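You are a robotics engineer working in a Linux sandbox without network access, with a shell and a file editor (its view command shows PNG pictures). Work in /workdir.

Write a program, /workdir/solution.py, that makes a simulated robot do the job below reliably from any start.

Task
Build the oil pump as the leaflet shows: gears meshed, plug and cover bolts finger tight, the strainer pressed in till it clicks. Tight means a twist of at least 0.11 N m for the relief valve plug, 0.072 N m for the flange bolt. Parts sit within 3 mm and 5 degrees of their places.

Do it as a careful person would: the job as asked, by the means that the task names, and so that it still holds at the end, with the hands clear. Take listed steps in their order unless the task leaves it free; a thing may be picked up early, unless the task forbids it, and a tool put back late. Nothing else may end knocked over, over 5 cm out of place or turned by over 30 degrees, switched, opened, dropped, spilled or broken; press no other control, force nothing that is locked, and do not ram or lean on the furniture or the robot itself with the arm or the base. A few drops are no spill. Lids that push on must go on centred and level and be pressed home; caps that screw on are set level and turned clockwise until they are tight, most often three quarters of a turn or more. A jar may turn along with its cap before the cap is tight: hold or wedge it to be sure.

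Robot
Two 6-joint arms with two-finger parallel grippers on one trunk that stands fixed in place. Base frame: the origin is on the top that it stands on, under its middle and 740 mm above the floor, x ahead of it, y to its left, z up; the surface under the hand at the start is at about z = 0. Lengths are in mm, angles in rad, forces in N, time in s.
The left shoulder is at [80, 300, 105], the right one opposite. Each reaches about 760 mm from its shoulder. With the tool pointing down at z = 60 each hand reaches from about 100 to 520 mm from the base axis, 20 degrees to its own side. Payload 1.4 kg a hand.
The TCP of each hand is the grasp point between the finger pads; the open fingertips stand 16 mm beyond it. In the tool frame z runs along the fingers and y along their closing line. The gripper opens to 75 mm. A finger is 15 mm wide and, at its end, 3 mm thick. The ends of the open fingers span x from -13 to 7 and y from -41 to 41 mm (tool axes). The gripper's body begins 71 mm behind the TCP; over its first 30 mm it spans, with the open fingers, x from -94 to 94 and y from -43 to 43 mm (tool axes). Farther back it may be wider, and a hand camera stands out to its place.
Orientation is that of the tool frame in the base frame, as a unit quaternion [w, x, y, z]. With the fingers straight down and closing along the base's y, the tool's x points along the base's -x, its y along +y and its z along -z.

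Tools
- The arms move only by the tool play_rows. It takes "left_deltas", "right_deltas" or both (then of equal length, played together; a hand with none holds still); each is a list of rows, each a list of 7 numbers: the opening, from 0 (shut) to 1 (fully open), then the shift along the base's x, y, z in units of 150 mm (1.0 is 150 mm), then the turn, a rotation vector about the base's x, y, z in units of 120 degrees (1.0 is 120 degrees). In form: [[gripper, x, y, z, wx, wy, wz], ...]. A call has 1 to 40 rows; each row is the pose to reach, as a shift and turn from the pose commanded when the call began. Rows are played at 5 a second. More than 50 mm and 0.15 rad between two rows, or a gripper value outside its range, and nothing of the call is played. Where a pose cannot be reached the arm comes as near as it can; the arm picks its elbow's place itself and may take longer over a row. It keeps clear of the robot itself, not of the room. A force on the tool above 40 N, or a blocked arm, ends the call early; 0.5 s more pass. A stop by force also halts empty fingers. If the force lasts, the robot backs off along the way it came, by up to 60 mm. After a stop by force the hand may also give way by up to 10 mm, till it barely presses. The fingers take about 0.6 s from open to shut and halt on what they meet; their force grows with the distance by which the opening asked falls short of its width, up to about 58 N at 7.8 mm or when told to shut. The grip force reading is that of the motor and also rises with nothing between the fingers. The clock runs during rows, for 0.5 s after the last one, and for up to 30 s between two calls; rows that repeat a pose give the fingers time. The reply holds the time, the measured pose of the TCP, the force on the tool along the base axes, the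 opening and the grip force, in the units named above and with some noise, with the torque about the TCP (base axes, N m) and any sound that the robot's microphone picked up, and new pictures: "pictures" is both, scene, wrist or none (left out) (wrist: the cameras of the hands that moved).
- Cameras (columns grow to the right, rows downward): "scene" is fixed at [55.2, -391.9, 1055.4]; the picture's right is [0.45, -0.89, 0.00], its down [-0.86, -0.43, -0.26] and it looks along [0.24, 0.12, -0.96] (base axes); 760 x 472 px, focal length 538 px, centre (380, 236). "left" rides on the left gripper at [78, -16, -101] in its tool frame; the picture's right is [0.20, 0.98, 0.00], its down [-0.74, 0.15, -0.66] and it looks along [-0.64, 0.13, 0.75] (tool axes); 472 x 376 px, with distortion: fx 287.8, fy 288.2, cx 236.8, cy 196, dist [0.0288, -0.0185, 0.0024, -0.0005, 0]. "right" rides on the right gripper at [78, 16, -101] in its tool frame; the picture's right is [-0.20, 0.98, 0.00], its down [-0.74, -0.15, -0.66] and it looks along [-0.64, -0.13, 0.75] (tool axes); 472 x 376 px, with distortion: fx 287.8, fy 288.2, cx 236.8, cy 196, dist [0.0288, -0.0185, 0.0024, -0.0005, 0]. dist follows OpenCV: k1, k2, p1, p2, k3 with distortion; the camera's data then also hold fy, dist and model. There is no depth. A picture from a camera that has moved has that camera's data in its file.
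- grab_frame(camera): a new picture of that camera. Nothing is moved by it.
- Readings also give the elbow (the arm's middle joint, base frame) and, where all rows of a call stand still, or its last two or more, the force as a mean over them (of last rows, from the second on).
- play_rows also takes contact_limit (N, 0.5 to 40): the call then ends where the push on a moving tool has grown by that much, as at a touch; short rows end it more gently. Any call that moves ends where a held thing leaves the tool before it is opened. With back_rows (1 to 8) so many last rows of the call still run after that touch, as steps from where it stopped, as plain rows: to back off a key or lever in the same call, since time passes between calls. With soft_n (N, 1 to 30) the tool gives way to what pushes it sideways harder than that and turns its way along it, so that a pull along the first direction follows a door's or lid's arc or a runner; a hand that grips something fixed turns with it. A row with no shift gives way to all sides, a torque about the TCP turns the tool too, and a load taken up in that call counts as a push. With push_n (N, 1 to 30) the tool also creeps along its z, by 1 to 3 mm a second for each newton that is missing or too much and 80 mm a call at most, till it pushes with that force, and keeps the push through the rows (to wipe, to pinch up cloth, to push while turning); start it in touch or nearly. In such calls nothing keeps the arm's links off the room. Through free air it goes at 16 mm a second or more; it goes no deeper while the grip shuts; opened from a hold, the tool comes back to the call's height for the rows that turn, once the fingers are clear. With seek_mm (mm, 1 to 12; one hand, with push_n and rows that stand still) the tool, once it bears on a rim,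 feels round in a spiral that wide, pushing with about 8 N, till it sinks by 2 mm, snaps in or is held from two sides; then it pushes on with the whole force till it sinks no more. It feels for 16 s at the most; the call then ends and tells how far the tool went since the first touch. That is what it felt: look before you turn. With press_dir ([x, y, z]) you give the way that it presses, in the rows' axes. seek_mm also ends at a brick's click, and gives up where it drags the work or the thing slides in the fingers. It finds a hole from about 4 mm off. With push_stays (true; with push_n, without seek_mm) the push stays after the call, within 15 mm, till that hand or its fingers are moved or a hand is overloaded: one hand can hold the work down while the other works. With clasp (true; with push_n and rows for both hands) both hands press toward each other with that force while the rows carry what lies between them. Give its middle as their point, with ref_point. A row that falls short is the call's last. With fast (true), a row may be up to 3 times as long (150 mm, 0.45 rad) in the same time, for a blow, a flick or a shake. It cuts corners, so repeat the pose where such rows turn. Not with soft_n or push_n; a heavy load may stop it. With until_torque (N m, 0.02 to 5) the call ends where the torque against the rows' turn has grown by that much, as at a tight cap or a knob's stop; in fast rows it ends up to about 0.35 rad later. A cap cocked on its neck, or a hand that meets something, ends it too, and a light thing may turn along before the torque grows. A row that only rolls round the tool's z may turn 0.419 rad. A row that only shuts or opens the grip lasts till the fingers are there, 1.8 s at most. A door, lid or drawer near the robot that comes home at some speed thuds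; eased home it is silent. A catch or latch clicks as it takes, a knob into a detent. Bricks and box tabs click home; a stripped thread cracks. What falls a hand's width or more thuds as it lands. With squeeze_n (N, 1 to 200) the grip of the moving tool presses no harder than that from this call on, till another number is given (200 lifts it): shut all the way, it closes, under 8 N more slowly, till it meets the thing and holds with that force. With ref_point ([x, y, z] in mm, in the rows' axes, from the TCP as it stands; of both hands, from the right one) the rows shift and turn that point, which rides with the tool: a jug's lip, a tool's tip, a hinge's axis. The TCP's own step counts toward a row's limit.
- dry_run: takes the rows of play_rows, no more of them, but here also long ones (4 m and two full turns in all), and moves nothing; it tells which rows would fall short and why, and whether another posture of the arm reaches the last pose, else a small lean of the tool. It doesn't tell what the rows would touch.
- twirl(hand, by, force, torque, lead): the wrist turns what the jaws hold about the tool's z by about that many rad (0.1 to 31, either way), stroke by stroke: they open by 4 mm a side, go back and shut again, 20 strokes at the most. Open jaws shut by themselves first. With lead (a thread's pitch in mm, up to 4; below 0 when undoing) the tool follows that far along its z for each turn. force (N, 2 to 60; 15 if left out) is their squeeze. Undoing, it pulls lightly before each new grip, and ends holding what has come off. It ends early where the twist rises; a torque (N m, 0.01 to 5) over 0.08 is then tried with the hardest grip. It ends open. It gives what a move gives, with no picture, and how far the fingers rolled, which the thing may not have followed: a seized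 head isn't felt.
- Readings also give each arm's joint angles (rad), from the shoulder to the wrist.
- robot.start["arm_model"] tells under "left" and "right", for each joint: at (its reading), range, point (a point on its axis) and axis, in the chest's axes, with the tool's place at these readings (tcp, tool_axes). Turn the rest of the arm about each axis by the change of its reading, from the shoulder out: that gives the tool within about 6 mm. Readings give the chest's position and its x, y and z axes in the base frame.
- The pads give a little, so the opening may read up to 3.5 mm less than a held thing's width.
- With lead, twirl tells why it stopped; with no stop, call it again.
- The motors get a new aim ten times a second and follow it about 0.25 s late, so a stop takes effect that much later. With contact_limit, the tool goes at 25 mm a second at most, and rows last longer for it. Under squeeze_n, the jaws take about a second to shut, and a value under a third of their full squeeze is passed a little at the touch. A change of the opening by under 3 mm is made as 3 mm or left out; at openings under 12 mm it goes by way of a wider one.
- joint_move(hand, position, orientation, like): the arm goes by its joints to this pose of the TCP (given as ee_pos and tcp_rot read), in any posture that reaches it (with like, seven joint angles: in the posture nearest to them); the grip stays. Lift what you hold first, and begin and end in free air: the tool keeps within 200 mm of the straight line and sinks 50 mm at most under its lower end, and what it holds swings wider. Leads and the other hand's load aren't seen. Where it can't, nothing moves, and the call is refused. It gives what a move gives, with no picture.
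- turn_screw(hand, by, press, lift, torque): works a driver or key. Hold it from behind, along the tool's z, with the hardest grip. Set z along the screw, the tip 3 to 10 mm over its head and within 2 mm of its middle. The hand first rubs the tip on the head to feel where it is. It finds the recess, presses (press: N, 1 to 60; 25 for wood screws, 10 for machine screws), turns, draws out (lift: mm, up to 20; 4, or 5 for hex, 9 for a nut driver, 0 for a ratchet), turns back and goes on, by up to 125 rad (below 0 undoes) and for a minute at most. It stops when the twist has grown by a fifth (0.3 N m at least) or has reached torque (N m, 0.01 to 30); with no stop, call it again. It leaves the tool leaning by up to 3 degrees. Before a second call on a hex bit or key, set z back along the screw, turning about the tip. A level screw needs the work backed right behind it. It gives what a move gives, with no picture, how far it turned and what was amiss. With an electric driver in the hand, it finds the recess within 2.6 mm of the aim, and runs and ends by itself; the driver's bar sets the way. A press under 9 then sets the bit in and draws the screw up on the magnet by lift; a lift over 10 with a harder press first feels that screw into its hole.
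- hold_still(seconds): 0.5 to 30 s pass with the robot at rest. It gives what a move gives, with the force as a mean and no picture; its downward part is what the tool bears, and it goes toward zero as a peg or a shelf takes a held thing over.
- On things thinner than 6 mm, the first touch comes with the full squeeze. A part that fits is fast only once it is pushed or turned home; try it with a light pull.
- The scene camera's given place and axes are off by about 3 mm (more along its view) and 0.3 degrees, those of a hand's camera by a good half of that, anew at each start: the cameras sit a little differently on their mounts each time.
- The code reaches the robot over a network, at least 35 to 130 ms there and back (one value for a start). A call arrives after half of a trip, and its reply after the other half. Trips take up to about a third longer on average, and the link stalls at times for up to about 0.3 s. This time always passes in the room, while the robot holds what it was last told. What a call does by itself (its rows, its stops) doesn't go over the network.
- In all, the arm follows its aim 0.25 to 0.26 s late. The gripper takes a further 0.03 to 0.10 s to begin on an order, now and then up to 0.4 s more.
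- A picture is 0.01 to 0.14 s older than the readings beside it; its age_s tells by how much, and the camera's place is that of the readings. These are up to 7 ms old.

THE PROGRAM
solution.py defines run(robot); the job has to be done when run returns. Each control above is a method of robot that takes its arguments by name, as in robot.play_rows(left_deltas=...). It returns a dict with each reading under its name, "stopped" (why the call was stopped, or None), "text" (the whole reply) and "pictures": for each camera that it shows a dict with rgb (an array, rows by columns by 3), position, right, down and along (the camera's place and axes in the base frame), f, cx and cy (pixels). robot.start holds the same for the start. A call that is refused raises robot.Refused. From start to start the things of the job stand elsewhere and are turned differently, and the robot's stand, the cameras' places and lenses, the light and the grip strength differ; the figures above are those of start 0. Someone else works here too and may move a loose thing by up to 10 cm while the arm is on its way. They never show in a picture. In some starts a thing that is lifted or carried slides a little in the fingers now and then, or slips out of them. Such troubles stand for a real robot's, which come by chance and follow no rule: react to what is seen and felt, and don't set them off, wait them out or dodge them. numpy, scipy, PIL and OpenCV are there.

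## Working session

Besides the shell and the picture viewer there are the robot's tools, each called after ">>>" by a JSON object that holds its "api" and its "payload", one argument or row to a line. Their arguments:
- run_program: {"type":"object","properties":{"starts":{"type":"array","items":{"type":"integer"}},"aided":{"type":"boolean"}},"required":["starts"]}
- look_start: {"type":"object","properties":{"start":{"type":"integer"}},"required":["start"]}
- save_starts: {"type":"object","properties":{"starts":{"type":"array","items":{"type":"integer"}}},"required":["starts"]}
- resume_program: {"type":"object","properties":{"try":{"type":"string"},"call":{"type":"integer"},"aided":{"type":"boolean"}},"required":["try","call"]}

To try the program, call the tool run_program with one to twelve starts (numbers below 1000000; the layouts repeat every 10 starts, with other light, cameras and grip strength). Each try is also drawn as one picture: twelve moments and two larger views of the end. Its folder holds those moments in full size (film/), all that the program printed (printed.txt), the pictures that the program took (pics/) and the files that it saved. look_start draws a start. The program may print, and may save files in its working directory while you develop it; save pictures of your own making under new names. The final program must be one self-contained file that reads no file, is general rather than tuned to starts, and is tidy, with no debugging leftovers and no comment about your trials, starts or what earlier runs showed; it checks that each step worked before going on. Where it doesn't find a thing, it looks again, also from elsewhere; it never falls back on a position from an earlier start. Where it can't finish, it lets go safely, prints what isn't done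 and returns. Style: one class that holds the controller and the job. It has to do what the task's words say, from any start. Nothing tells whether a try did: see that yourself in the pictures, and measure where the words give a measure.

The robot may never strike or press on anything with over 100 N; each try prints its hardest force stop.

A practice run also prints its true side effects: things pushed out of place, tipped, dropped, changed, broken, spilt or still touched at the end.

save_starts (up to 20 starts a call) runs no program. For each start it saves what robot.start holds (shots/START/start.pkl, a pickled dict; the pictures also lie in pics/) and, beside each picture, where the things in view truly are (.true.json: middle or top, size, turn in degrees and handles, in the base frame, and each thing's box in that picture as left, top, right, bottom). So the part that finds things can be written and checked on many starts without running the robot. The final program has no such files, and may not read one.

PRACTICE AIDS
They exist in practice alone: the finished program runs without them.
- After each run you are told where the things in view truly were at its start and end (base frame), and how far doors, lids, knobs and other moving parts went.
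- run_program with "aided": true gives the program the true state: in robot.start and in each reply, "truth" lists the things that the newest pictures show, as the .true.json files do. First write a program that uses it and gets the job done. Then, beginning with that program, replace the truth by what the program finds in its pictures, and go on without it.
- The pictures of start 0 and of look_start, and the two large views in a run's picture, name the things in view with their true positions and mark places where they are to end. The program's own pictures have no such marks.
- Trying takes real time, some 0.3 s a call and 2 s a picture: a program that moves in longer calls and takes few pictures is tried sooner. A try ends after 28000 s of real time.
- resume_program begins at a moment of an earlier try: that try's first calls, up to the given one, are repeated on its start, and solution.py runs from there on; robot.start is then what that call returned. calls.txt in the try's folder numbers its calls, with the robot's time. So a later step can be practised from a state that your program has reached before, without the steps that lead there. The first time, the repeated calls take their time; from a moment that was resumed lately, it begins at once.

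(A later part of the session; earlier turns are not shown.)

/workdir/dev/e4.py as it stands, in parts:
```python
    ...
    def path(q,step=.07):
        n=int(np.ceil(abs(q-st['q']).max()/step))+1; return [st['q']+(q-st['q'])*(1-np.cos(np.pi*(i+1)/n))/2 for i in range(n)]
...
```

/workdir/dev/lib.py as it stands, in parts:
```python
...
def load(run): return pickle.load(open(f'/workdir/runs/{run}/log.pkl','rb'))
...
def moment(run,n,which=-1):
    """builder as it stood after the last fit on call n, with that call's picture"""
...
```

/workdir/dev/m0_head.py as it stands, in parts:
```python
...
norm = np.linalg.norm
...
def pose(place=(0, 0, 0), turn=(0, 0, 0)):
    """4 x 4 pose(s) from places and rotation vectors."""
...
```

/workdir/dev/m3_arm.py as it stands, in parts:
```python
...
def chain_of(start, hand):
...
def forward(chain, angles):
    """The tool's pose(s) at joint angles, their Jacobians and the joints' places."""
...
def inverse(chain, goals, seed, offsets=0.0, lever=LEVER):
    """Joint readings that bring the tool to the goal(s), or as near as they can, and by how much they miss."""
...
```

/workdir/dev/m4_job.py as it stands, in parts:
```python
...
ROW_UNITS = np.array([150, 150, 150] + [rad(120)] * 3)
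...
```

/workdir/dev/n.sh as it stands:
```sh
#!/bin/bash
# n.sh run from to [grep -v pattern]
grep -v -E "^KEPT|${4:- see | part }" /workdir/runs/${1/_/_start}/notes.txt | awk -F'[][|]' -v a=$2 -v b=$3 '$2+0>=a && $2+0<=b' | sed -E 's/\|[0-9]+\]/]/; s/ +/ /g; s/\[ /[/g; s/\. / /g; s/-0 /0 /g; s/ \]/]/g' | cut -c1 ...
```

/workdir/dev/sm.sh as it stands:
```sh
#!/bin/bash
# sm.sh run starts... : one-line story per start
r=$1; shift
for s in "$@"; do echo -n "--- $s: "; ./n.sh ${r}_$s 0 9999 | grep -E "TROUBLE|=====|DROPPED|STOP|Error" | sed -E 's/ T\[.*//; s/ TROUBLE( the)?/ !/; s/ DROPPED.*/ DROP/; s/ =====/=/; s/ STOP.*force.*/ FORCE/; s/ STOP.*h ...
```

>>> {"api": "run_program", "payload": {
  "starts": [41,42,43,44,45,46,47,48,49,50,52,53],
  "aided": true
}}

```text
start 41: the program ran to its end; ended at 1777 s after 525 calls; force stops 0; side effects: none; picture: runs/028_start41/film.png
truly, at the start (base frame, mm): idler spindle middle [192.0, -140.0, 30.0], turned -70.0 degrees; drive gear middle [173.0, -88.0, 33.0], turned -70.0 degrees; idler gear middle [254.0, 32.0, 13.0], turned -20.0 degrees; relief plunger middle [209.0, -187.0, 25.0], turned -70.0 degrees; relief spring middle [155.0, -207.0, 25.0], turned -70.0 degrees; pump cover middle [553.0, -171.0, 13.0], turned -40.0 degrees; dowel middle [118.0, -108.0, 24.0], turned -70.0 degrees; dowel middle [136.0, -155.0, 24.0], turned -70.0 degrees; relief valve plug middle [515.0, -346.0, 27.0], turned -39.0 degrees; oil strainer middle [579.0, -402.0, 44.0], turned -39.0 degrees; flange bolt middle [471.0, -385.0, 25.0], turned -39.0 degrees; flange bolt middle [502.0, -410.0, 25.0], turned -22.0 degrees; flange bolt middle [533.0, -435.0, 25.0], turned -5.0 degrees; flange bolt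 middle [564.0, -460.0, 25.0], turned 12.0 degrees; pump leaflet middle [600.0, 26.0, 133.0], turned -42.0 degrees; wide parts block middle [164.0, -145.0, 11.0], turned -70.0 degrees
truly, at the end (base frame, mm): pump cover middle [364.0, -152.0, 85.0], turned -45.0 degrees; dowel middle [373.0, -117.0, 70.0], turned -123.0 degrees; relief valve plug middle [422.0, -210.0, 74.0], turned -40.0 degrees; oil strainer middle [353.0, -163.0, 119.0], turned -7.0 degrees; flange bolt middle [316.0, -144.0, 77.0], turned -23.0 degrees; flange bolt middle [373.0, -200.0, 77.0], turned -83.0 degrees; flange bolt middle [356.0, -104.0, 77.0], turned 36.0 degrees; wide parts block middle [164.0, -144.0, 11.0], turned -70.0 degrees; pump leaflet middle [600.0, 26.0, 133.0], turned -42.0 degrees; bolt block middle [541.0, -398.0, 11.0], turned -38.0 degrees
END 1776.6

start 42: the program ran to its end; ended at 1797 s after 537 calls; force stops 0; side effects: none; picture: runs/028_start42/film.png
truly, at the start (base frame, mm): idler spindle middle [203.0, -118.0, 30.0], turned -75.0 degrees; drive gear middle [189.0, -65.0, 33.0], turned -75.0 degrees; idler gear middle [276.0, 128.0, 13.0], turned -54.0 degrees; relief plunger middle [216.0, -166.0, 25.0], turned -75.0 degrees; relief spring middle [160.0, -181.0, 25.0], turned -75.0 degrees; pump cover middle [642.0, -222.0, 13.0], turned -42.0 degrees; dowel middle [133.0, -80.0, 24.0], turned -75.0 degrees; dowel middle [146.0, -128.0, 24.0], turned -75.0 degrees; relief valve plug middle [440.0, -353.0, 27.0], turned -29.0 degrees; oil strainer middle [513.0, -397.0, 44.0], turned -29.0 degrees; flange bolt middle [403.0, -399.0, 25.0], turned -29.0 degrees; flange bolt middle [438.0, -419.0, 25.0], turned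 -12.0 degrees; flange bolt middle [473.0, -438.0, 25.0], turned 5.0 degrees; flange bolt middle [508.0, -457.0, 25.0], turned 22.0 degrees; bolt block middle [472.0, -399.0, 11.0], turned -29.0 degrees; pump leaflet middle [532.0, 93.0, 133.0], turned -47.0 degrees
truly, at the end (base frame, mm): idler gear middle [375.0, -164.0, 59.0], turned -111.0 degrees; pump cover middle [364.0, -152.0, 85.0], turned -45.0 degrees; dowel middle [374.0, -117.0, 70.0], turned -123.0 degrees; relief valve plug middle [422.0, -210.0, 74.0], turned -41.0 degrees; oil strainer middle [353.0, -164.0, 119.0], turned 9.0 degrees; flange bolt middle [373.0, -200.0, 77.0], turned 80.0 degrees; flange bolt middle [356.0, -104.0, 77.0], turned 92.0 degrees; wide parts block middle [176.0, -119.0, 11.0], turned -75.0 degrees; pump leaflet middle [532.0, 93.0, 133.0], turned -47.0 degrees; bolt block middle [473.0, -400.0, 11.0], turned -28.0 degrees
END 1796.5

start 43: the program ran to its end; ended at 1789 s after 524 calls; force stops 0; side effects: none; picture: runs/028_start43/film.png
truly, at the start (base frame, mm): idler spindle middle [186.0, -115.0, 30.0], turned -61.0 degrees; drive gear middle [160.0, -66.0, 33.0], turned -61.0 degrees; idler gear middle [308.0, 31.0, 13.0], turned -21.0 degrees; relief plunger middle [211.0, -158.0, 25.0], turned -61.0 degrees; relief spring middle [160.0, -186.0, 25.0], turned -61.0 degrees; pump cover middle [562.0, -174.0, 13.0], turned -56.0 degrees; dowel middle [109.0, -95.0, 24.0], turned -61.0 degrees; dowel middle [133.0, -138.0, 24.0], turned -61.0 degrees; relief valve plug middle [550.0, -327.0, 27.0], turned -40.0 degrees; oil strainer middle [614.0, -383.0, 44.0], turned -40.0 degrees; flange bolt middle [506.0, -365.0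, 25.0], turned -40.0 degrees; flange bolt middle [537.0, -391.0, 25.0], turned -23.0 degrees; flange bolt middle [567.0, -416.0, 25.0], turned -6.0 degrees; flange bolt middle [598.0, -442.0, 25.0], turned 11.0 degrees; pump leaflet middle [561.0, 79.0, 133.0], turned -44.0 degrees; wide parts block middle [160.0, -124.0, 11.0], turned -61.0 degrees
truly, at the end (base frame, mm): pump cover middle [364.0, -152.0, 85.0], turned -45.0 degrees; dowel middle [374.0, -117.0, 70.0], turned -79.0 degrees; relief valve plug middle [422.0, -210.0, 74.0], turned -39.0 degrees; oil strainer middle [353.0, -163.0, 119.0], turned 113.0 degrees; flange bolt middle [412.0, -161.0, 77.0], turned -28.0 degrees; flange bolt middle [316.0, -144.0, 77.0], turned -19.0 degrees; flange bolt middle [373.0, -200.0, 77.0], turned -112.0 degrees; flange bolt middle [356.0, -104.0, 77.0], turned 50.0 degrees; wide parts block middle [161.0, -124.0, 11.0], turned -61.0 degrees; pump leaflet middle [561.0, 79.0, 133.0], turned -44.0 degrees; bolt block middle [575.0, -379.0, 11.0], turned -39.0 degrees
END 1788.6

start 44: the program ran to its end; ended at 1775 s after 530 calls; force stops 0; side effects: none; picture: runs/028_start44/film.png
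truly, at the start (base frame, mm): idler spindle middle [199.0, -149.0, 30.0], turned -64.0 degrees; drive gear middle [175.0, -100.0, 33.0], turned -64.0 degrees; idler gear middle [404.0, 150.0, 13.0], turned -44.0 degrees; relief plunger middle [221.0, -194.0, 25.0], turned -64.0 degrees; relief spring middle [168.0, -219.0, 25.0], turned -64.0 degrees; pump cover middle [588.0, -193.0, 13.0], turned -51.0 degrees; dowel middle [123.0, -125.0, 24.0], turned -64.0 degrees; dowel middle [144.0, -170.0, 24.0], turned -64.0 degrees; relief valve plug middle [421.0, -359.0, 27.0], turned -27.0 degrees; oil strainer middle [495.0, -399.0, 44.0], turned -27.0 degrees; flange bolt middle [386.0, -406.0, 25.0], turned -27.0 degrees; flange bolt middle [422.0, -424.0, 25.0], turned -10.0 degrees; flange bolt middle [457.0, -442.0, 25.0], turned 7.0 degrees; flange bolt middle [493.0, -460.0, 25.0], turned 24.0 degrees; bolt block middle [454.0, -403.0, 11.0], turned -27.0 degrees; wide parts block middle [172.0, -157.0, 11.0], turned -64.0 degrees
truly, at the end (base frame, mm): idler gear middle [376.0, -163.0, 59.0], turned -16.0 degrees; pump cover middle [364.0, -152.0, 85.0], turned -45.0 degrees; dowel middle [373.0, -118.0, 70.0], turned -137.0 degrees; relief valve plug middle [422.0, -210.0, 74.0], turned -40.0 degrees; oil strainer middle [353.0, -164.0, 119.0], turned 11.0 degrees; flange bolt middle [316.0, -144.0, 77.0], turned 35.0 degrees; flange bolt middle [373.0, -200.0, 77.0], turned 6.0 degrees; flange bolt middle [356.0, -104.0, 77.0], turned 96.0 degrees; wide parts block middle [172.0, -156.0, 11.0], turned -64.0 degrees; bolt block middle [456.0, -405.0, 11.0], turned -26.0 degrees; pump leaflet middle [623.0, 4.0, 133.0], turned -46.0 degrees
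END 1775.0

start 45: the program ran to its end; ended at 1714 s after 510 calls; force stops 0; side effects: none; picture: runs/028_start45/film.png
truly, at the start (base frame, mm): idler spindle middle [172.0, -107.0, 30.0], turned -68.0 degrees; drive gear middle [152.0, -56.0, 33.0], turned -68.0 degrees; idler gear middle [248.0, 62.0, 13.0], turned -37.0 degrees; relief plunger middle [191.0, -153.0, 25.0], turned -68.0 degrees; relief spring middle [137.0, -175.0, 25.0], turned -68.0 degrees; pump cover middle [558.0, -288.0, 13.0], turned -15.0 degrees; dowel middle [98.0, -77.0, 24.0], turned -68.0 degrees; dowel middle [117.0, -124.0, 24.0], turned -68.0 degrees; relief valve plug middle [473.0, -403.0, 27.0], turned -41.0 degrees; oil strainer middle [535.0, -461.0, 44.0], turned -41.0 degrees; flange bolt middle [427.0, -441.0, 25.0], turned -41.0 degrees; flange bolt middle [457.0, -467.0, 25.0], turned -24.0 degrees; flange bolt middle [488.0, -493.0, 25.0], turned -7.0 degrees; flange bolt middle [518.0, -519.0, 25.0], turned 10.0 degrees; pump leaflet middle [585.0, 35.0, 133.0], turned -44.0 degrees; bolt block middle [494.0, -455.0, 11.0], turned -41.0 degrees
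truly, at the end (base frame, mm): pump cover middle [364.0, -152.0, 85.0], turned -46.0 degrees; dowel middle [374.0, -117.0, 70.0], turned -79.0 degrees; relief valve plug middle [422.0, -210.0, 74.0], turned -40.0 degrees; oil strainer middle [353.0, -163.0, 119.0], turned 17.0 degrees; flange bolt middle [412.0, -161.0, 77.0], turned -25.0 degrees; flange bolt middle [316.0, -144.0, 77.0], turned -94.0 degrees; flange bolt middle [373.0, -200.0, 77.0], turned -41.0 degrees; flange bolt middle [356.0, -104.0, 77.0], turned 35.0 degrees; wide parts block middle [145.0, -112.0, 11.0], turned -68.0 degrees; pump leaflet middle [585.0, 35.0, 133.0], turned -44.0 degrees; bolt block middle [496.0, -456.0, 11.0], turned -40.0 degrees
END 1714.1

start 46: the program ran to its end; ended at 1761 s after 526 calls; force stops 0; side effects: none; picture: runs/028_start46/film.png
truly, at the start (base frame, mm): idler spindle middle [179.0, -110.0, 30.0], turned -40.0 degrees; drive gear middle [137.0, -74.0, 33.0], turned -40.0 degrees; idler gear middle [265.0, 89.0, 13.0], turned -16.0 degrees; relief plunger middle [217.0, -142.0, 25.0], turned -40.0 degrees; relief spring middle [180.0, -186.0, 25.0], turned -40.0 degrees; pump cover middle [589.0, -203.0, 13.0], turned -43.0 degrees; dowel middle [99.0, -119.0, 24.0], turned -40.0 degrees; dowel middle [138.0, -151.0, 24.0], turned -40.0 degrees; relief valve plug middle [448.0, -329.0, 27.0], turned -38.0 degrees; oil strainer middle [513.0, -385.0, 44.0], turned -38.0 degrees; flange bolt middle [404.0, -369.0, 25.0], turned -38.0 degrees; flange bolt middle [436.0, -393.0, 25.0], turned -21.0 degrees; flange bolt middle [467.0, -418.0, 25.0], turned -4.0 degrees; flange bolt middle [498.0, -443.0, 25.0],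 turned 13.0 degrees; bolt block middle [472.0, -380.0, 11.0], turned -38.0 degrees; pump leaflet middle [547.0, 95.0, 133.0], turned -44.0 degrees
truly, at the end (base frame, mm): idler gear middle [375.0, -164.0, 59.0], turned -67.0 degrees; pump cover middle [364.0, -152.0, 85.0], turned -45.0 degrees; dowel middle [373.0, -117.0, 70.0], turned -91.0 degrees; relief valve plug middle [422.0, -210.0, 74.0], turned -40.0 degrees; oil strainer middle [353.0, -163.0, 119.0], turned -8.0 degrees; flange bolt middle [412.0, -161.0, 77.0], turned -39.0 degrees; flange bolt middle [373.0, -200.0, 77.0], turned 49.0 degrees; flange bolt middle [356.0, -104.0, 77.0], turned -41.0 degrees; wide parts block middle [158.0, -128.0, 11.0], turned -41.0 degrees; bolt block middle [473.0, -381.0, 11.0], turned -38.0 degrees; pump leaflet middle [547.0, 95.0, 133.0], turned -44.0 degrees
END 1761.3

start 47: the simulator could not run this start; take another

start 48: the program ran to its end; ended at 1763 s after 524 calls; force stops 0; side effects: none; picture: runs/028_start48/film.png
truly, at the start (base frame, mm): idler spindle middle [187.0, 5.0, 30.0], turned -44.0 degrees; drive gear middle [147.0, 43.0, 33.0], turned -44.0 degrees; idler gear middle [317.0, -21.0, 13.0], turned -41.0 degrees; relief plunger middle [223.0, -30.0, 25.0], turned -44.0 degrees; relief spring middle [183.0, -72.0, 25.0], turned -44.0 degrees; pump cover middle [645.0, -192.0, 13.0], turned -45.0 degrees; dowel middle [107.0, 1.0, 24.0], turned -44.0 degrees; dowel middle [143.0, -34.0, 24.0], turned -44.0 degrees; relief valve plug middle [512.0, -361.0, 27.0], turned -31.0 degrees; oil strainer middle [583.0, -408.0, 44.0], turned -31.0 degrees; flange bolt middle [473.0, -406.0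, 25.0], turned -31.0 degrees; flange bolt middle [507.0, -426.0, 25.0], turned -14.0 degrees; flange bolt middle [541.0, -447.0, 25.0], turned 3.0 degrees; flange bolt middle [575.0, -468.0, 25.0], turned 20.0 degrees; pump leaflet middle [528.0, 118.0, 133.0], turned -42.0 degrees; bolt block middle [541.0, -409.0, 11.0], turned -31.0 degrees
truly, at the end (base frame, mm): pump cover middle [364.0, -152.0, 85.0], turned -45.0 degrees; dowel middle [373.0, -117.0, 70.0], turned -78.0 degrees; relief valve plug middle [422.0, -210.0, 74.0], turned -40.0 degrees; oil strainer middle [353.0, -164.0, 119.0], turned 12.0 degrees; flange bolt middle [412.0, -161.0, 77.0], turned -24.0 degrees; flange bolt middle [316.0, -144.0, 77.0], turned 21.0 degrees; flange bolt middle [373.0, -200.0, 77.0], turned 18.0 degrees; flange bolt middle [356.0, -104.0, 77.0], turned 34.0 degrees; wide parts block middle [164.0, -11.0, 11.0], turned -44.0 degrees; pump leaflet middle [528.0, 118.0, 133.0], turned -42.0 degrees; bolt block middle [544.0, -410.0, 11.0], turned -30.0 degrees
END 1762.7

start 49: the program ran to its end; ended at 1749 s after 518 calls; force stops 0; side effects: none; picture: runs/028_start49/film.png
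truly, at the start (base frame, mm): idler spindle middle [188.0, -116.0, 30.0], turned -77.0 degrees; drive gear middle [176.0, -62.0, 33.0], turned -77.0 degrees; idler gear middle [191.0, 45.0, 13.0], turned -35.0 degrees; relief plunger middle [200.0, -164.0, 25.0], turned -77.0 degrees; relief spring middle [143.0, -177.0, 25.0], turned -77.0 degrees; pump cover middle [549.0, -169.0, 13.0], turned -46.0 degrees; dowel middle [119.0, -75.0, 24.0], turned -77.0 degrees; dowel middle [131.0, -124.0, 24.0], turned -77.0 degrees; relief valve plug middle [568.0, -336.0, 27.0], turned -42.0 degrees; oil strainer middle [629.0, -395.0, 44.0], turned -42.0 degrees; flange bolt middle [522.0, -372.0, 25.0], turned -42.0 degrees; flange bolt middle [552.0, -399.0, 25.0], turned -25.0 degrees; flange bolt middle [581.0, -426.0, 25.0], turned -8.0 degrees; flange bolt middle [611.0, -453.0, 25.0], turned 9.0 degrees; pump leaflet middle [553.0, 93.0, 133.0], turned -46.0 degrees; wide parts block middle [160.0, -117.0, 11.0], turned -77.0 degrees
truly, at the end (base frame, mm): pump cover middle [364.0, -152.0, 85.0], turned -45.0 degrees; dowel middle [373.0, -117.0, 70.0], turned -124.0 degrees; relief valve plug middle [422.0, -210.0, 74.0], turned -40.0 degrees; oil strainer middle [353.0, -163.0, 119.0], turned 0.0 degrees; flange bolt middle [316.0, -144.0, 77.0], turned -21.0 degrees; flange bolt middle [373.0, -200.0, 77.0], turned -40.0 degrees; flange bolt middle [356.0, -104.0, 77.0], turned 34.0 degrees; wide parts block middle [160.0, -116.0, 11.0], turned -77.0 degrees; pump leaflet middle [553.0, 93.0, 133.0], turned -46.0 degrees; bolt block middle [591.0, -388.0, 11.0], turned -41.0 degrees
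END 1749.0

start 50: the program ran to its end; ended at 1788 s after 530 calls; force stops 1, the hardest at 40 N; side effects: none; picture: runs/028_start50/film.png
truly, at the start (base frame, mm): idler spindle middle [186.0, -94.0, 30.0], turned -53.0 degrees; drive gear middle [153.0, -50.0, 33.0], turned -53.0 degrees; relief plunger middle [216.0, -134.0, 25.0], turned -53.0 degrees; relief spring middle [170.0, -169.0, 25.0], turned -53.0 degrees; pump cover middle [601.0, -254.0, 13.0], turned -34.0 degrees; dowel middle [107.0, -85.0, 24.0], turned -53.0 degrees; dowel middle [137.0, -125.0, 24.0], turned -53.0 degrees; relief valve plug middle [411.0, -375.0, 27.0], turned -14.0 degrees; oil strainer middle [493.0, -398.0, 44.0], turned -14.0 degrees; flange bolt middle [387.0, -428.0, 25.0], turned -14.0 degrees; flange bolt middle [426.0, -438.0, 25.0], turned 3.0 degrees; flange bolt middle [465.0, -448.0, 25.0], turned 20.0 degrees; flange bolt middle [504.0, -457.0, 25.0], turned 37.0 degrees; bolt block middle [453.0, -411.0, 11.0], turned -14.0 degrees; pump leaflet middle [492.0, 84.0, 133.0], turned -46.0 degrees; wide parts block middle [161.0, -107.0, 11.0], turned -53.0 degrees
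truly, at the end (base frame, mm): pump cover middle [364.0, -152.0, 85.0], turned -45.0 degrees; dowel middle [374.0, -117.0, 70.0], turned -57.0 degrees; relief valve plug middle [422.0, -210.0, 74.0], turned -40.0 degrees; oil strainer middle [353.0, -163.0, 119.0], turned 26.0 degrees; flange bolt middle [316.0, -144.0, 77.0], turned 40.0 degrees; flange bolt middle [373.0, -200.0, 77.0], turned -160.0 degrees; flange bolt middle [356.0, -104.0, 77.0], turned 111.0 degrees; wide parts block middle [161.0, -106.0, 11.0], turned -54.0 degrees; pump leaflet middle [492.0, 84.0, 133.0], turned -46.0 degrees; bolt block middle [456.0, -411.0, 11.0], turned -13.0 degrees
END 1787.8

start 52: the program ran to its end; ended at 1740 s after 516 calls; force stops 0; side effects: none; picture: runs/028_start52/film.png
truly, at the start (base frame, mm): idler spindle middle [203.0, -118.0, 30.0], turned -75.0 degrees; drive gear middle [189.0, -65.0, 33.0], turned -75.0 degrees; idler gear middle [276.0, 128.0, 13.0], turned -54.0 degrees; relief plunger middle [216.0, -166.0, 25.0], turned -75.0 degrees; relief spring middle [160.0, -181.0, 25.0], turned -75.0 degrees; pump cover middle [642.0, -222.0, 13.0], turned -42.0 degrees; dowel middle [133.0, -80.0, 24.0], turned -75.0 degrees; dowel middle [146.0, -128.0, 24.0], turned -75.0 degrees; relief valve plug middle [440.0, -353.0, 27.0], turned -29.0 degrees; oil strainer middle [513.0, -397.0, 44.0], turned -29.0 degrees; flange bolt middle [403.0, -399.0, 25.0], turned -29.0 degrees; flange bolt middle [438.0, -419.0, 25.0], turned -12.0 degrees; flange bolt middle [473.0, -438.0, 25.0], turned 5.0 degrees; flange bolt middle [508.0, -457.0, 25.0], turned 22.0 degrees; bolt block middle [472.0, -399.0, 11.0], turned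 -29.0 degrees; pump leaflet middle [532.0, 93.0, 133.0], turned -47.0 degrees
truly, at the end (base frame, mm): idler gear middle [376.0, -163.0, 59.0], turned -112.0 degrees; pump cover middle [364.0, -152.0, 85.0], turned -45.0 degrees; dowel middle [373.0, -117.0, 70.0], turned -124.0 degrees; relief valve plug middle [422.0, -210.0, 74.0], turned -40.0 degrees; oil strainer middle [352.0, -163.0, 119.0], turned 9.0 degrees; flange bolt middle [412.0, -161.0, 77.0], turned -105.0 degrees; flange bolt middle [316.0, -144.0, 77.0], turned 38.0 degrees; flange bolt middle [373.0, -200.0, 77.0], turned 80.0 degrees; flange bolt middle [356.0, -104.0, 77.0], turned -174.0 degrees; wide parts block middle [176.0, -119.0, 11.0], turned -75.0 degrees; pump leaflet middle [532.0, 93.0, 133.0], turned -47.0 degrees; bolt block middle [475.0, -401.0, 11.0], turned -28.0 degrees
END 1739.7

start 53: the program ran to its end; ended at 1779 s after 532 calls; force stops 0; side effects: none; picture: runs/028_start53/film.png
truly, at the start (base frame, mm): idler spindle middle [186.0, -115.0, 30.0], turned -61.0 degrees; drive gear middle [160.0, -66.0, 33.0], turned -61.0 degrees; relief plunger middle [211.0, -158.0, 25.0], turned -61.0 degrees; relief spring middle [160.0, -186.0, 25.0], turned -61.0 degrees; pump cover middle [562.0, -174.0, 13.0], turned -56.0 degrees; dowel middle [109.0, -95.0, 24.0], turned -61.0 degrees; dowel middle [133.0, -138.0, 24.0], turned -61.0 degrees; relief valve plug middle [550.0, -327.0, 27.0], turned -40.0 degrees; oil strainer middle [614.0, -383.0, 44.0], turned -40.0 degrees; flange bolt middle [506.0, -365.0, 25.0], turned -40.0 degrees; flange bolt middle [537.0, -391.0, 25.0], turned -23.0 degrees; flange bolt middle [567.0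, -416.0, 25.0], turned -6.0 degrees; flange bolt middle [598.0, -442.0, 25.0], turned 11.0 degrees; pump leaflet middle [561.0, 79.0, 133.0], turned -44.0 degrees; wide parts block middle [160.0, -124.0, 11.0], turned -61.0 degrees
truly, at the end (base frame, mm): pump cover middle [364.0, -152.0, 85.0], turned -46.0 degrees; dowel middle [373.0, -117.0, 70.0], turned -93.0 degrees; relief valve plug middle [422.0, -210.0, 74.0], turned -39.0 degrees; oil strainer middle [353.0, -163.0, 119.0], turned -9.0 degrees; flange bolt middle [316.0, -144.0, 77.0], turned -22.0 degrees; flange bolt middle [373.0, -200.0, 77.0], turned -40.0 degrees; flange bolt middle [356.0, -104.0, 77.0], turned 17.0 degrees; wide parts block middle [160.0, -123.0, 11.0], turned -61.0 degrees; pump leaflet middle [561.0, 79.0, 133.0], turned -44.0 degrees; bolt block middle [574.0, -380.0, 11.0], turned -39.0 degrees
END 1779.4
```

```bash
cd /workdir/dev; ./sm.sh 028 41 42 43 44 45 46 48 49 50 52 53 | sed -E 's/; [0-9]+= [a-z ]+(\(\+[0-9]\))?//g'; python3 st.py 028 | cut -c1-200
```

```text
--- 41: ; 152 STOP stopped in row 9 (right hand): the to; 267 STOP stopped in row 9 (right hand): the to; 341 STOP stopped in row 8 (right hand): the to; 414 STOP stopped in row 14 (right hand): the t; 498 STOP stopped in row 8 (right hand): the to
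--- 42: ; 151 STOP stopped in row 9 (right hand): the to; 271 STOP stopped in row 7 (right hand): the to; 346 STOP stopped in row 8 (right hand): the to; 426 STOP stopped in row 8 (right hand): the to; 505 STOP stopped in row 16 (right hand): the t
--- 43: ; 144 STOP stopped in row 9 (right hand): the to; 255 STOP stopped in row 7 (right hand): the to; 331 STOP stopped in row 8 (right hand): the to; 406 STOP stopped in row 17 (right hand): the t; 482 STOP stopped in row 7 (right hand): the to; 498 SLIP
--- 44: ; 55 ! hand met something; 156 STOP stopped in row 9 (right hand): the to; 273 STOP stopped in row 9 (right hand): the to; 346 STOP stopped in row 7 (right hand): the to; 424 STOP stopped in row 18 (right hand): the t; 503 STOP stopped in row 8 (right hand): the to
--- 45: ; 144 STOP stopped in row 8 (right hand): the to; 259 STOP stopped in row 7 (right hand): the to; 333 STOP stopped in row 16 (right hand): the t; 408 STOP stopped in row 8 (right hand): the to; 483 STOP stopped in row 9 (right hand): the to
--- 46: ; 150 STOP stopped in row 9 (right hand): the to; 270 STOP stopped in row 8 (right hand): the to; 345 STOP stopped in row 8 (right hand): the to; 421 STOP stopped in row 5 (right hand): the to; 498 STOP stopped in row 18 (right hand): the t
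--- 48: ; 153 STOP stopped in row 9 (right hand): the to; 271 STOP stopped in row 7 (right hand): the to; 344 STOP stopped in row 10 (right hand): the t; 418 STOP stopped in row 8 (right hand): the to; 496 STOP stopped in row 9 (right hand): the to
--- 49: ; 150 STOP stopped in row 9 (right hand): the to; 262 STOP stopped in row 9 (right hand): the to; 338 STOP stopped in row 8 (right hand): the to; 413 STOP stopped in row 8 (right hand): the to; 491 STOP stopped in row 8 (right hand): the to
--- 50: ; 150 STOP stopped in row 9 (right hand): the to; 266 FORCE; 267 STOP stopped in row 7 (right hand): the to; 343 STOP stopped in row 8 (right hand): the to; 418 STOP stopped in row 9 (right hand): the to; 507 STOP stopped in row 7 (right hand): the to
--- 52: ; 145 STOP stopped in row 9 (right hand): the to; 257 STOP stopped in row 16 (right hand): the t; 335 STOP stopped in row 8 (right hand): the to; 408 STOP stopped in row 8 (right hand): the to; 488 STOP stopped in row 5 (right hand): the to
--- 53: ; 155 STOP stopped in row 8 (right hand): the to; 269 STOP stopped in row 7 (right hand): the to; 344 STOP stopped in row 8 (right hand): the to; 425 STOP stopped in row 8 (right hand): the to; 499 STOP stopped in row 11 (right hand): the t
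41 14str:h2s5 | k [11, 13, 13, 13, 13] 63 42 34 43 39 | 543idlS65/73 1818dowS58/65
42 14str:h3s4 | k [11, 13, 13, 13, 13] 63 41 34 38 36 | 1667dowS54/55 1798dowS60/64
43 14str:h2s4 | k [11, 13, 13, 13, 13] 52 37 34 38 34 | 815sprS69/86 1577dowS59/68 34512bolS54/60 34612bolS53/69 498!strainer is lost
44 14str:h2s4 | k [11, 13, 13, 13, 13] 51 40 41 35 38 | 55REACH 55!hand met something 1697dowS72/73 1727dowS63/63
45 14str:h2s5 | k [11, 13, 13, 13, 13] 45 36 46 34 38 | 
46 8dow:h2s2 14str:h3s5 | k [11, 13, 13, 13, 13] 73 35 37 35 36 | 503idlS30/76
48 14str:h3s4 | k [11, 13, 13, 13, 13] 34 35 41 39 35 | 1798dowS70/58
49 14str:h2s5 | k [11, 13, 13, 13, 13] 56 36 34 40 36 | 
50 14str:h1s4 | k [11, 13, 13, 13, 13] 42 36 41 35 34 | 1627dowS70/72 1647dowS51/57 28311bolS63/71 432!bolt is lost
52 14str:h2s4 | k [11, 13, 13, 13, 13] 48 38 34 37 35 | 533idlS27/74
53 14str:h3s6 | k [11, 13, 13, 13, 13] 65 43 36 34 35 | 835sprS68/79 1697dowS55/60
```

```bash
cd /workdir/dev; for s in 41 42 43 44 45 46 48 49 50 52 53; do echo -n "$s: "; grep -E " twist | =====" ../runs/028_start$s/notes.txt | awk '/=====/{if(l)printf "%s | ",l; l=""} /twist/{l=l" "$3} END{print l}' | sed 's/0\././g'; done; ./n.sh 028_44 52 60; ./n.sh 028_50 258 270 " see "; ./n.sh 028_50 425 440
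```

```text
41:  .22 .63 |  .20 .33 .42 |  .12 .25 .34 |  .16 .27 .31 .43 |  .23 .28 .39 | 
42:  .16 .63 |  .19 .33 .32 .41 |  .17 .27 .34 |  .13 .26 .38 |  .18 .30 .36 | 
43:  .52 |  .13 .28 .30 .37 |  .17 .34 |  .18 .30 .38 |  .16 .27 .34 | 
44:  .15 .51 |  .12 .33 .40 |  .15 .27 .32 .41 |  .10 .32 .35 |  .18 .32 .38 | 
45:  .15 .45 |  .12 .29 .36 |  .21 .28 .33 .46 |  .20 .32 .34 |  .17 .30 .38 | 
46:  .24 .73 |  .20 .24 .35 |  .17 .26 .37 |  .12 .27 .35 |  .15 .30 .36 | 
48:  .34 |  .17 .27 .35 |  .18 .32 .41 |  .19 .33 .39 |  .08 .28 .35 | 
49:  .56 |  .15 .31 .36 |  .21 .27 .34 |  .18 .33 .40 |  .15 .30 .36 | 
50:  .42 |  .15 .33 .36 |  .14 .30 .41 |  .17 .32 .35 |  .10 .34 | 
52:  .48 |  .11 .27 .31 .38 |  .11 .28 .34 |  .22 .30 .37 |  .23 .30 .35 | 
53:  .24 .65 |  .14 .30 .33 .43 |  .16 .31 .36 |  .16 .32 .34 |  .06 .31 .35 | 
[52] shut 38.90 51.20 [0.4 0.2 0.7 0.6 -0.2 0.7] T[404, 150] z[1, 27] y-43 t0
 [55] REACH 10 (row 10: the arm can't take that pose from this posture; short by 22.0 mm and 0.017 rad)
[55] TROUBLE the hand met something
[58] hover [-4.4 -2.6 4.7 -0.2 0.3 0] T[371, -168] z[77, 103] y-20 t1
[59] hover [-0.1 -1.2 3.8 -0.2 0.1 0.5] T[374, -165] z[76, 102] y-20 t1
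[60] sunk 6 [1.8 -0.6 -4 -0.1 -0.4 0.2] [-3.7, -2.4, -3.2] T[376, -164] z[69, 95] y-21 t0
[259] stroke 10 65.00 11.80 [1 -1.1 -1 0.1 0.1 -1.4] [0.08] [3.8, 1.4, 0.2] T[412, -161] z[65, 91] y86 t0
[261] part bolt 0.88 [0 0 0.1 0 0 2.8] 86
[263] stroke 11 64.49 11.80 [-0.4 0.1 -0.1 -0.1 0 2.9] [0.06] [5.3, 1.5, 3.5] T[412, -161] z[65, 91] y-94 t0
[265] part bolt 0.80 [0.1 -0.1 -0.2 0 0 -1.9] 74
 [266] STOP stopped in row 1 (right hand): the force on the tool passed its limit at 40 N (the reading
 [267] STOP stopped in row 7 (right hand): the torque grew by the amount asked; the commanded pose is 
[268] twist 0.15 11.80
[269] twist 0.33 11.80
[270] twist 0.36 11.80
[270] stroke 12 63.64 11.80 [0.6 0.8 0.8 -0.1 0.1 -1.9] [0.06] [2.6, 3.0, 2.4] T[412, -161] z[64, 90] y86 t0
[425] grip bolt 14.00 0 0 6.32 1.84 False
[432] shut 15.20 58.60 [1.3 0.2 1.4 0 0.4 -0.4] T[506, -457] z[12, 38] y42 t1
[432] TROUBLE the bolt is lost
[435] seated 0.94 [-0.1 -0.1 0.6 0 0 23.4] T[506, -456] z[12, 38] y43 t0
[435] seated 0.93 [-0.1 -0.1 0.6 0 0 23.7] T[506, -456] z[12, 38] y43 t0
[436] grip bolt 14.00 0 5 6.54 2.06 False
```

```bash
cd /workdir/dev; python3 - <<'EOF'
from lib import *
st,log=load('028_start50')
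for n in (265,266,267):
    r=log[n-1][2]; print(n,r['right_force'],r['right_wrist_torque'],r['right_gripper_width'],r['right_finger_force'],r['right_ee_pos'],r['stopped'])
st,log=load('028_start44'); ch=chain_of(st,'right'); print(np.degrees(ch['low']).round(),np.degrees(ch['high']).round())
j=moment('028_start44',54); q=j.aim; P=forward(ch,q)[0]; rows=np.array(log[54][1]['right_deltas'])[:,1:]*ROW_UNITS
for k,r in enumerate(rows[:16]):
    G=pose(P[:3,3]+r[:3],r[3:])@pose(-P[:3,3])@P; q,m=inverse(ch,G,q); print(k+1,G[:3,3].round(),np.degrees(q).round(),round(float(m),2))
print(log[54][2]['text'][:600])
EOF
cat m3_arm.py
```

```text
265 [3.7, 2.1, 2.0] [-0.03, 0.05, -0.04] 23.6 0.1 [409.9, -164.2, 98.5] None
266 [2.5, 1.6, 1.3] [-0.11, 0.1, 0.0] 11.8 58.3 [411.1, -164.3, 99.7] stopped in row 1 (right hand): the force on the tool passed its limit at 40 N (the readings are from after the stop); the commanded pose is now the measured one
267 [4.1, 2.2, 3.3] [-0.07, -0.16, -0.21] 11.8 58.0 [410.6, -161.5, 99.1] stopped in row 7 (right hand): the torque grew by the amount asked; the commanded pose is now the measured one
[-146.  -86.    4.  -86.    4. -116.] [171. 116. 173.  86. 176. 116.]
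1 [396. 156.  61.] [ 60.  59.  35.  62. 125.  51.] 0.0
2 [396. 156.  63.] [ 60.  60.  33.  63. 125.  51.] 0.01
3 [397. 156.  67.] [ 60.  60.  31.  65. 125.  51.] 0.0
4 [397. 156.  72.] [ 60.  61.  28.  67. 125.  51.] 0.01
5 [396. 156.  78.] [ 60.  62.  25.  69. 125.  51.] 0.0
6 [396. 156.  87.] [ 60.  64.  20.  72. 125.  51.] 0.01
7 [396. 155.  97.] [ 60.  65.  16.  75. 125.  51.] 0.02
8 [396. 155. 114.] [ 60.  63.  15.  75. 125.  50.] 0.02
9 [396. 155. 134.] [ 61.  62.  14.  75. 125.  49.] 0.0
10 [401. 145. 153.] [ 59.  60.  14.  76. 124.  47.] 0.0
11 [410. 128. 167.] [ 57.  58.  14.  77. 122.  44.] 0.0
12 [419. 104. 163.] [ 54.  57.  14.  80. 120.  42.] 0.0
13 [422.  95. 161.] [ 53.  54.  20.  78. 119.  41.] 0.02
14 [424.  86. 159.] [ 52.  50.  29.  74. 118.  40.] 0.01
15 [427.  77. 157.] [ 51.  45.  37.  69. 117.  38.] 0.01
16 [429.  65. 154.] [ 50.  41.  46.  64. 116.  36.] 0.0
time_s: 176.2
left_ee_pos: [211.9, 391.0, 130.4]
left_tcp_rot: [0.004, -0.005, 1.0, -0.003]
left_force: [0.1, 1.1, 0.9]
left_wrist_torque: [0.03, 0.03, 0.0]
left_gripper_width: 75.1
left_finger_force: 0.0
left_joint angles: [-0.443, -0.218, 0.0, 1.997, 1.358, 1.562, -0.433]
left_elbow: [26.0, 284.1, 363.0]
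right_ee_pos: [397.3, 157.1, 132.3]
right_tcp_rot: [0.375, -0.013, 0.926, 0.032]
right_force: [0.4, 0.7, -3.1]
right_wrist_torque: [0.1, -0.04, 0.03]
right_gripper_width: 38.9
right_finger_force: 50.9
right_joint angles: [1.054, 1.079, 0.0, 0.251, 1.3, 2.176, 0.862]
right_elbow: [185.0, -80.

# ---------------------------------------------------------------- the arm

JOINTS = [0, 1, 3, 4, 5, 6]
LEVER = np.array([1, 1, 1, 200, 200, 200.0])


def chain_of(start, hand):
    model, chest = start["arm_model"][hand], np.array(start["chest position"])
    axes = np.array(model["axis"])[JOINTS]
    low, high = np.array(model["range"])[JOINTS].T
    return {"at": np.array(model["at"])[JOINTS], "low": low + 0.03, "high": high - 0.03,
            "points": np.array(model["point"])[JOINTS] + chest, "axes": axes / norm(axes, axis=1)[:, None],
            "tool": frame(model["tcp"] + chest, model["tool_axes"])}


def forward(chain, angles):
    """The tool's pose(s) at joint angles, their Jacobians and the joints' places."""
    angles = np.asarray(angles, float)
    link, points, axes = pose(np.zeros(angles.shape[:-1] + (3,))), [], []
    for k, (point, axis) in enumerate(zip(chain["points"], chain["axes"])):
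        points.append(link[..., :3, :3] @ point + link[..., :3, 3])
        axes.append(link[..., :3, :3] @ axis)
        link = link @ pose(point, axis * (angles[..., k, None] - chain["at"][k])) @ pose(-point)
    tool, points, axes = link @ chain["tool"], np.stack(points, -2), np.stack(axes, -2)
    columns = np.concatenate([np.cross(axes, tool[..., None, :3, 3] - points), axes], -1)
    return tool, np.swapaxes(columns, -1, -2), points


def difference(goal, now):
    """Shift and turn, in base axes, from pose(s) to pose(s)."""
    return np.concatenate([goal[..., :3, 3] - now[..., :3, 3], twist(goal @ inv(now))[..., 3:]], -1)


def inverse(chain, goals, seed, offsets=0.0, lever=LEVER):
    """Joint readings that bring the tool to the goal(s), or as near as they can, and by how much they miss."""
    angles = np.broadcast_to(seed, goals.shape[:-2] + (6,))
    for _ in range(30):
        tool, jacobian, _ = forward(chain, angles + offsets)
        error, rows = difference(goals, tool) * lever, np.swapaxes(jacobian, -1, -2) * lever
        if abs(error).max() < 0.01:
            break
        damping = (30 + 30 * norm(error, axis=-1))[..., None, None] * np.eye(6)
        for _ in range(2):
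            step = np.linalg.solve(rows @ np.swapaxes(rows, -1, -2) + damping, rows @ error[..., None])[..., 0]
            rows = rows * np.where(step > 0, angles < chain["high"], angles > chain["low"])[..., None]
        step /= np.maximum(1, abs(step).max(-1, keepdims=True) / 0.4)
        angles = np.clip(angles + step, chain["low"], chain["high"])
    return angles, norm(error, axis=-1)


def heading(yaw, lean=0.0):
    """Tool orientation(s): fingers down, the camera behind them as seen along `yaw`, leaning out that way."""
    yaw, lean = np.broadcast_arrays(yaw, lean)
    return flat(0, 0, 0, yaw) @ pose(turn=np.stack([0 * lean, np.pi - lean, 0 * lean], -1))
```

```bash
cd /workdir/runs; grep -H -E "MOVED" 02[1-8]_start*/notes.txt | sed -E 's/\/notes.txt//; s/\|[0-9]+\]/]/' | awk '{k=$1; sub(/:.*/,"",k); k=k" "$3" "$4; c[k]++} END{for(k in c) print k,c[k]}' | sort | tr '\n' ';'; echo; cd ../dev; cat > t36.py <<'EOF'
from lib import *
import sys
# things that jumped between two pictures although the hand was not near
for d in sorted(glob.glob('/workdir/runs/02[4-8]_start*')):
    st,log=load(os.path.basename(d)); last={}; out=[]
    for n,(name,k,r) in enumerate([('s',{},st)]+log):
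        if not r.get('pictures'): continue
        for t in r.get('truth',[]):
            nm=t['name']
            if not any(x in nm for x in('block','leaflet','cover','idler gear')): continue
            c=np.array(t['centre'])
            if nm in last and abs(c[2]-last[nm][2])<2 and c[2]<14+120*('leaflet' in nm) and norm(c-last[nm])>15: out.append(f"{n}:{nm[-11:]} {last[nm][:2].round()}->{c[:2].round()}")
            last[nm]=c
    if out: print(os.path.basename(d),out)
EOF
python3 t36.py
```

```text
021_start2 bolt block 1;021_start2 cover False 2;021_start2 cover True 1;021_start7 idler gear 16;021_start9 bolt block 1;023_start1 bolt  1;023_start1 spring  1;024_start2 bolt  1;024_start3 bolt  2;024_start3 bolt block 2;024_start3 cover  5;025_start12 cover False 1;025_start12 idler gear 4;025_start12 plug False 1;025_start12 spindle False 3;025_start13 strainer False 1;025_start14 parts block 1;025_start14 spindle False 2;025_start14 spring False 1;025_start16 drive gear 5;025_start17 strainer False 1;025_start21 bolt False 1;025_start21 bolt block 39;025_start24 drive gear 3;025_start24 spindle False 3;026_start51 spring  1;027_start18 drive gear 5;027_start24 idler gear 2;027_start28 idler gear 1;
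024_start3 ['615:bolt block [ 597. -360.]->[ 612. -353.]']
027_start28 ['45:idler gear [317. -21.]->[339.  25.]']
```

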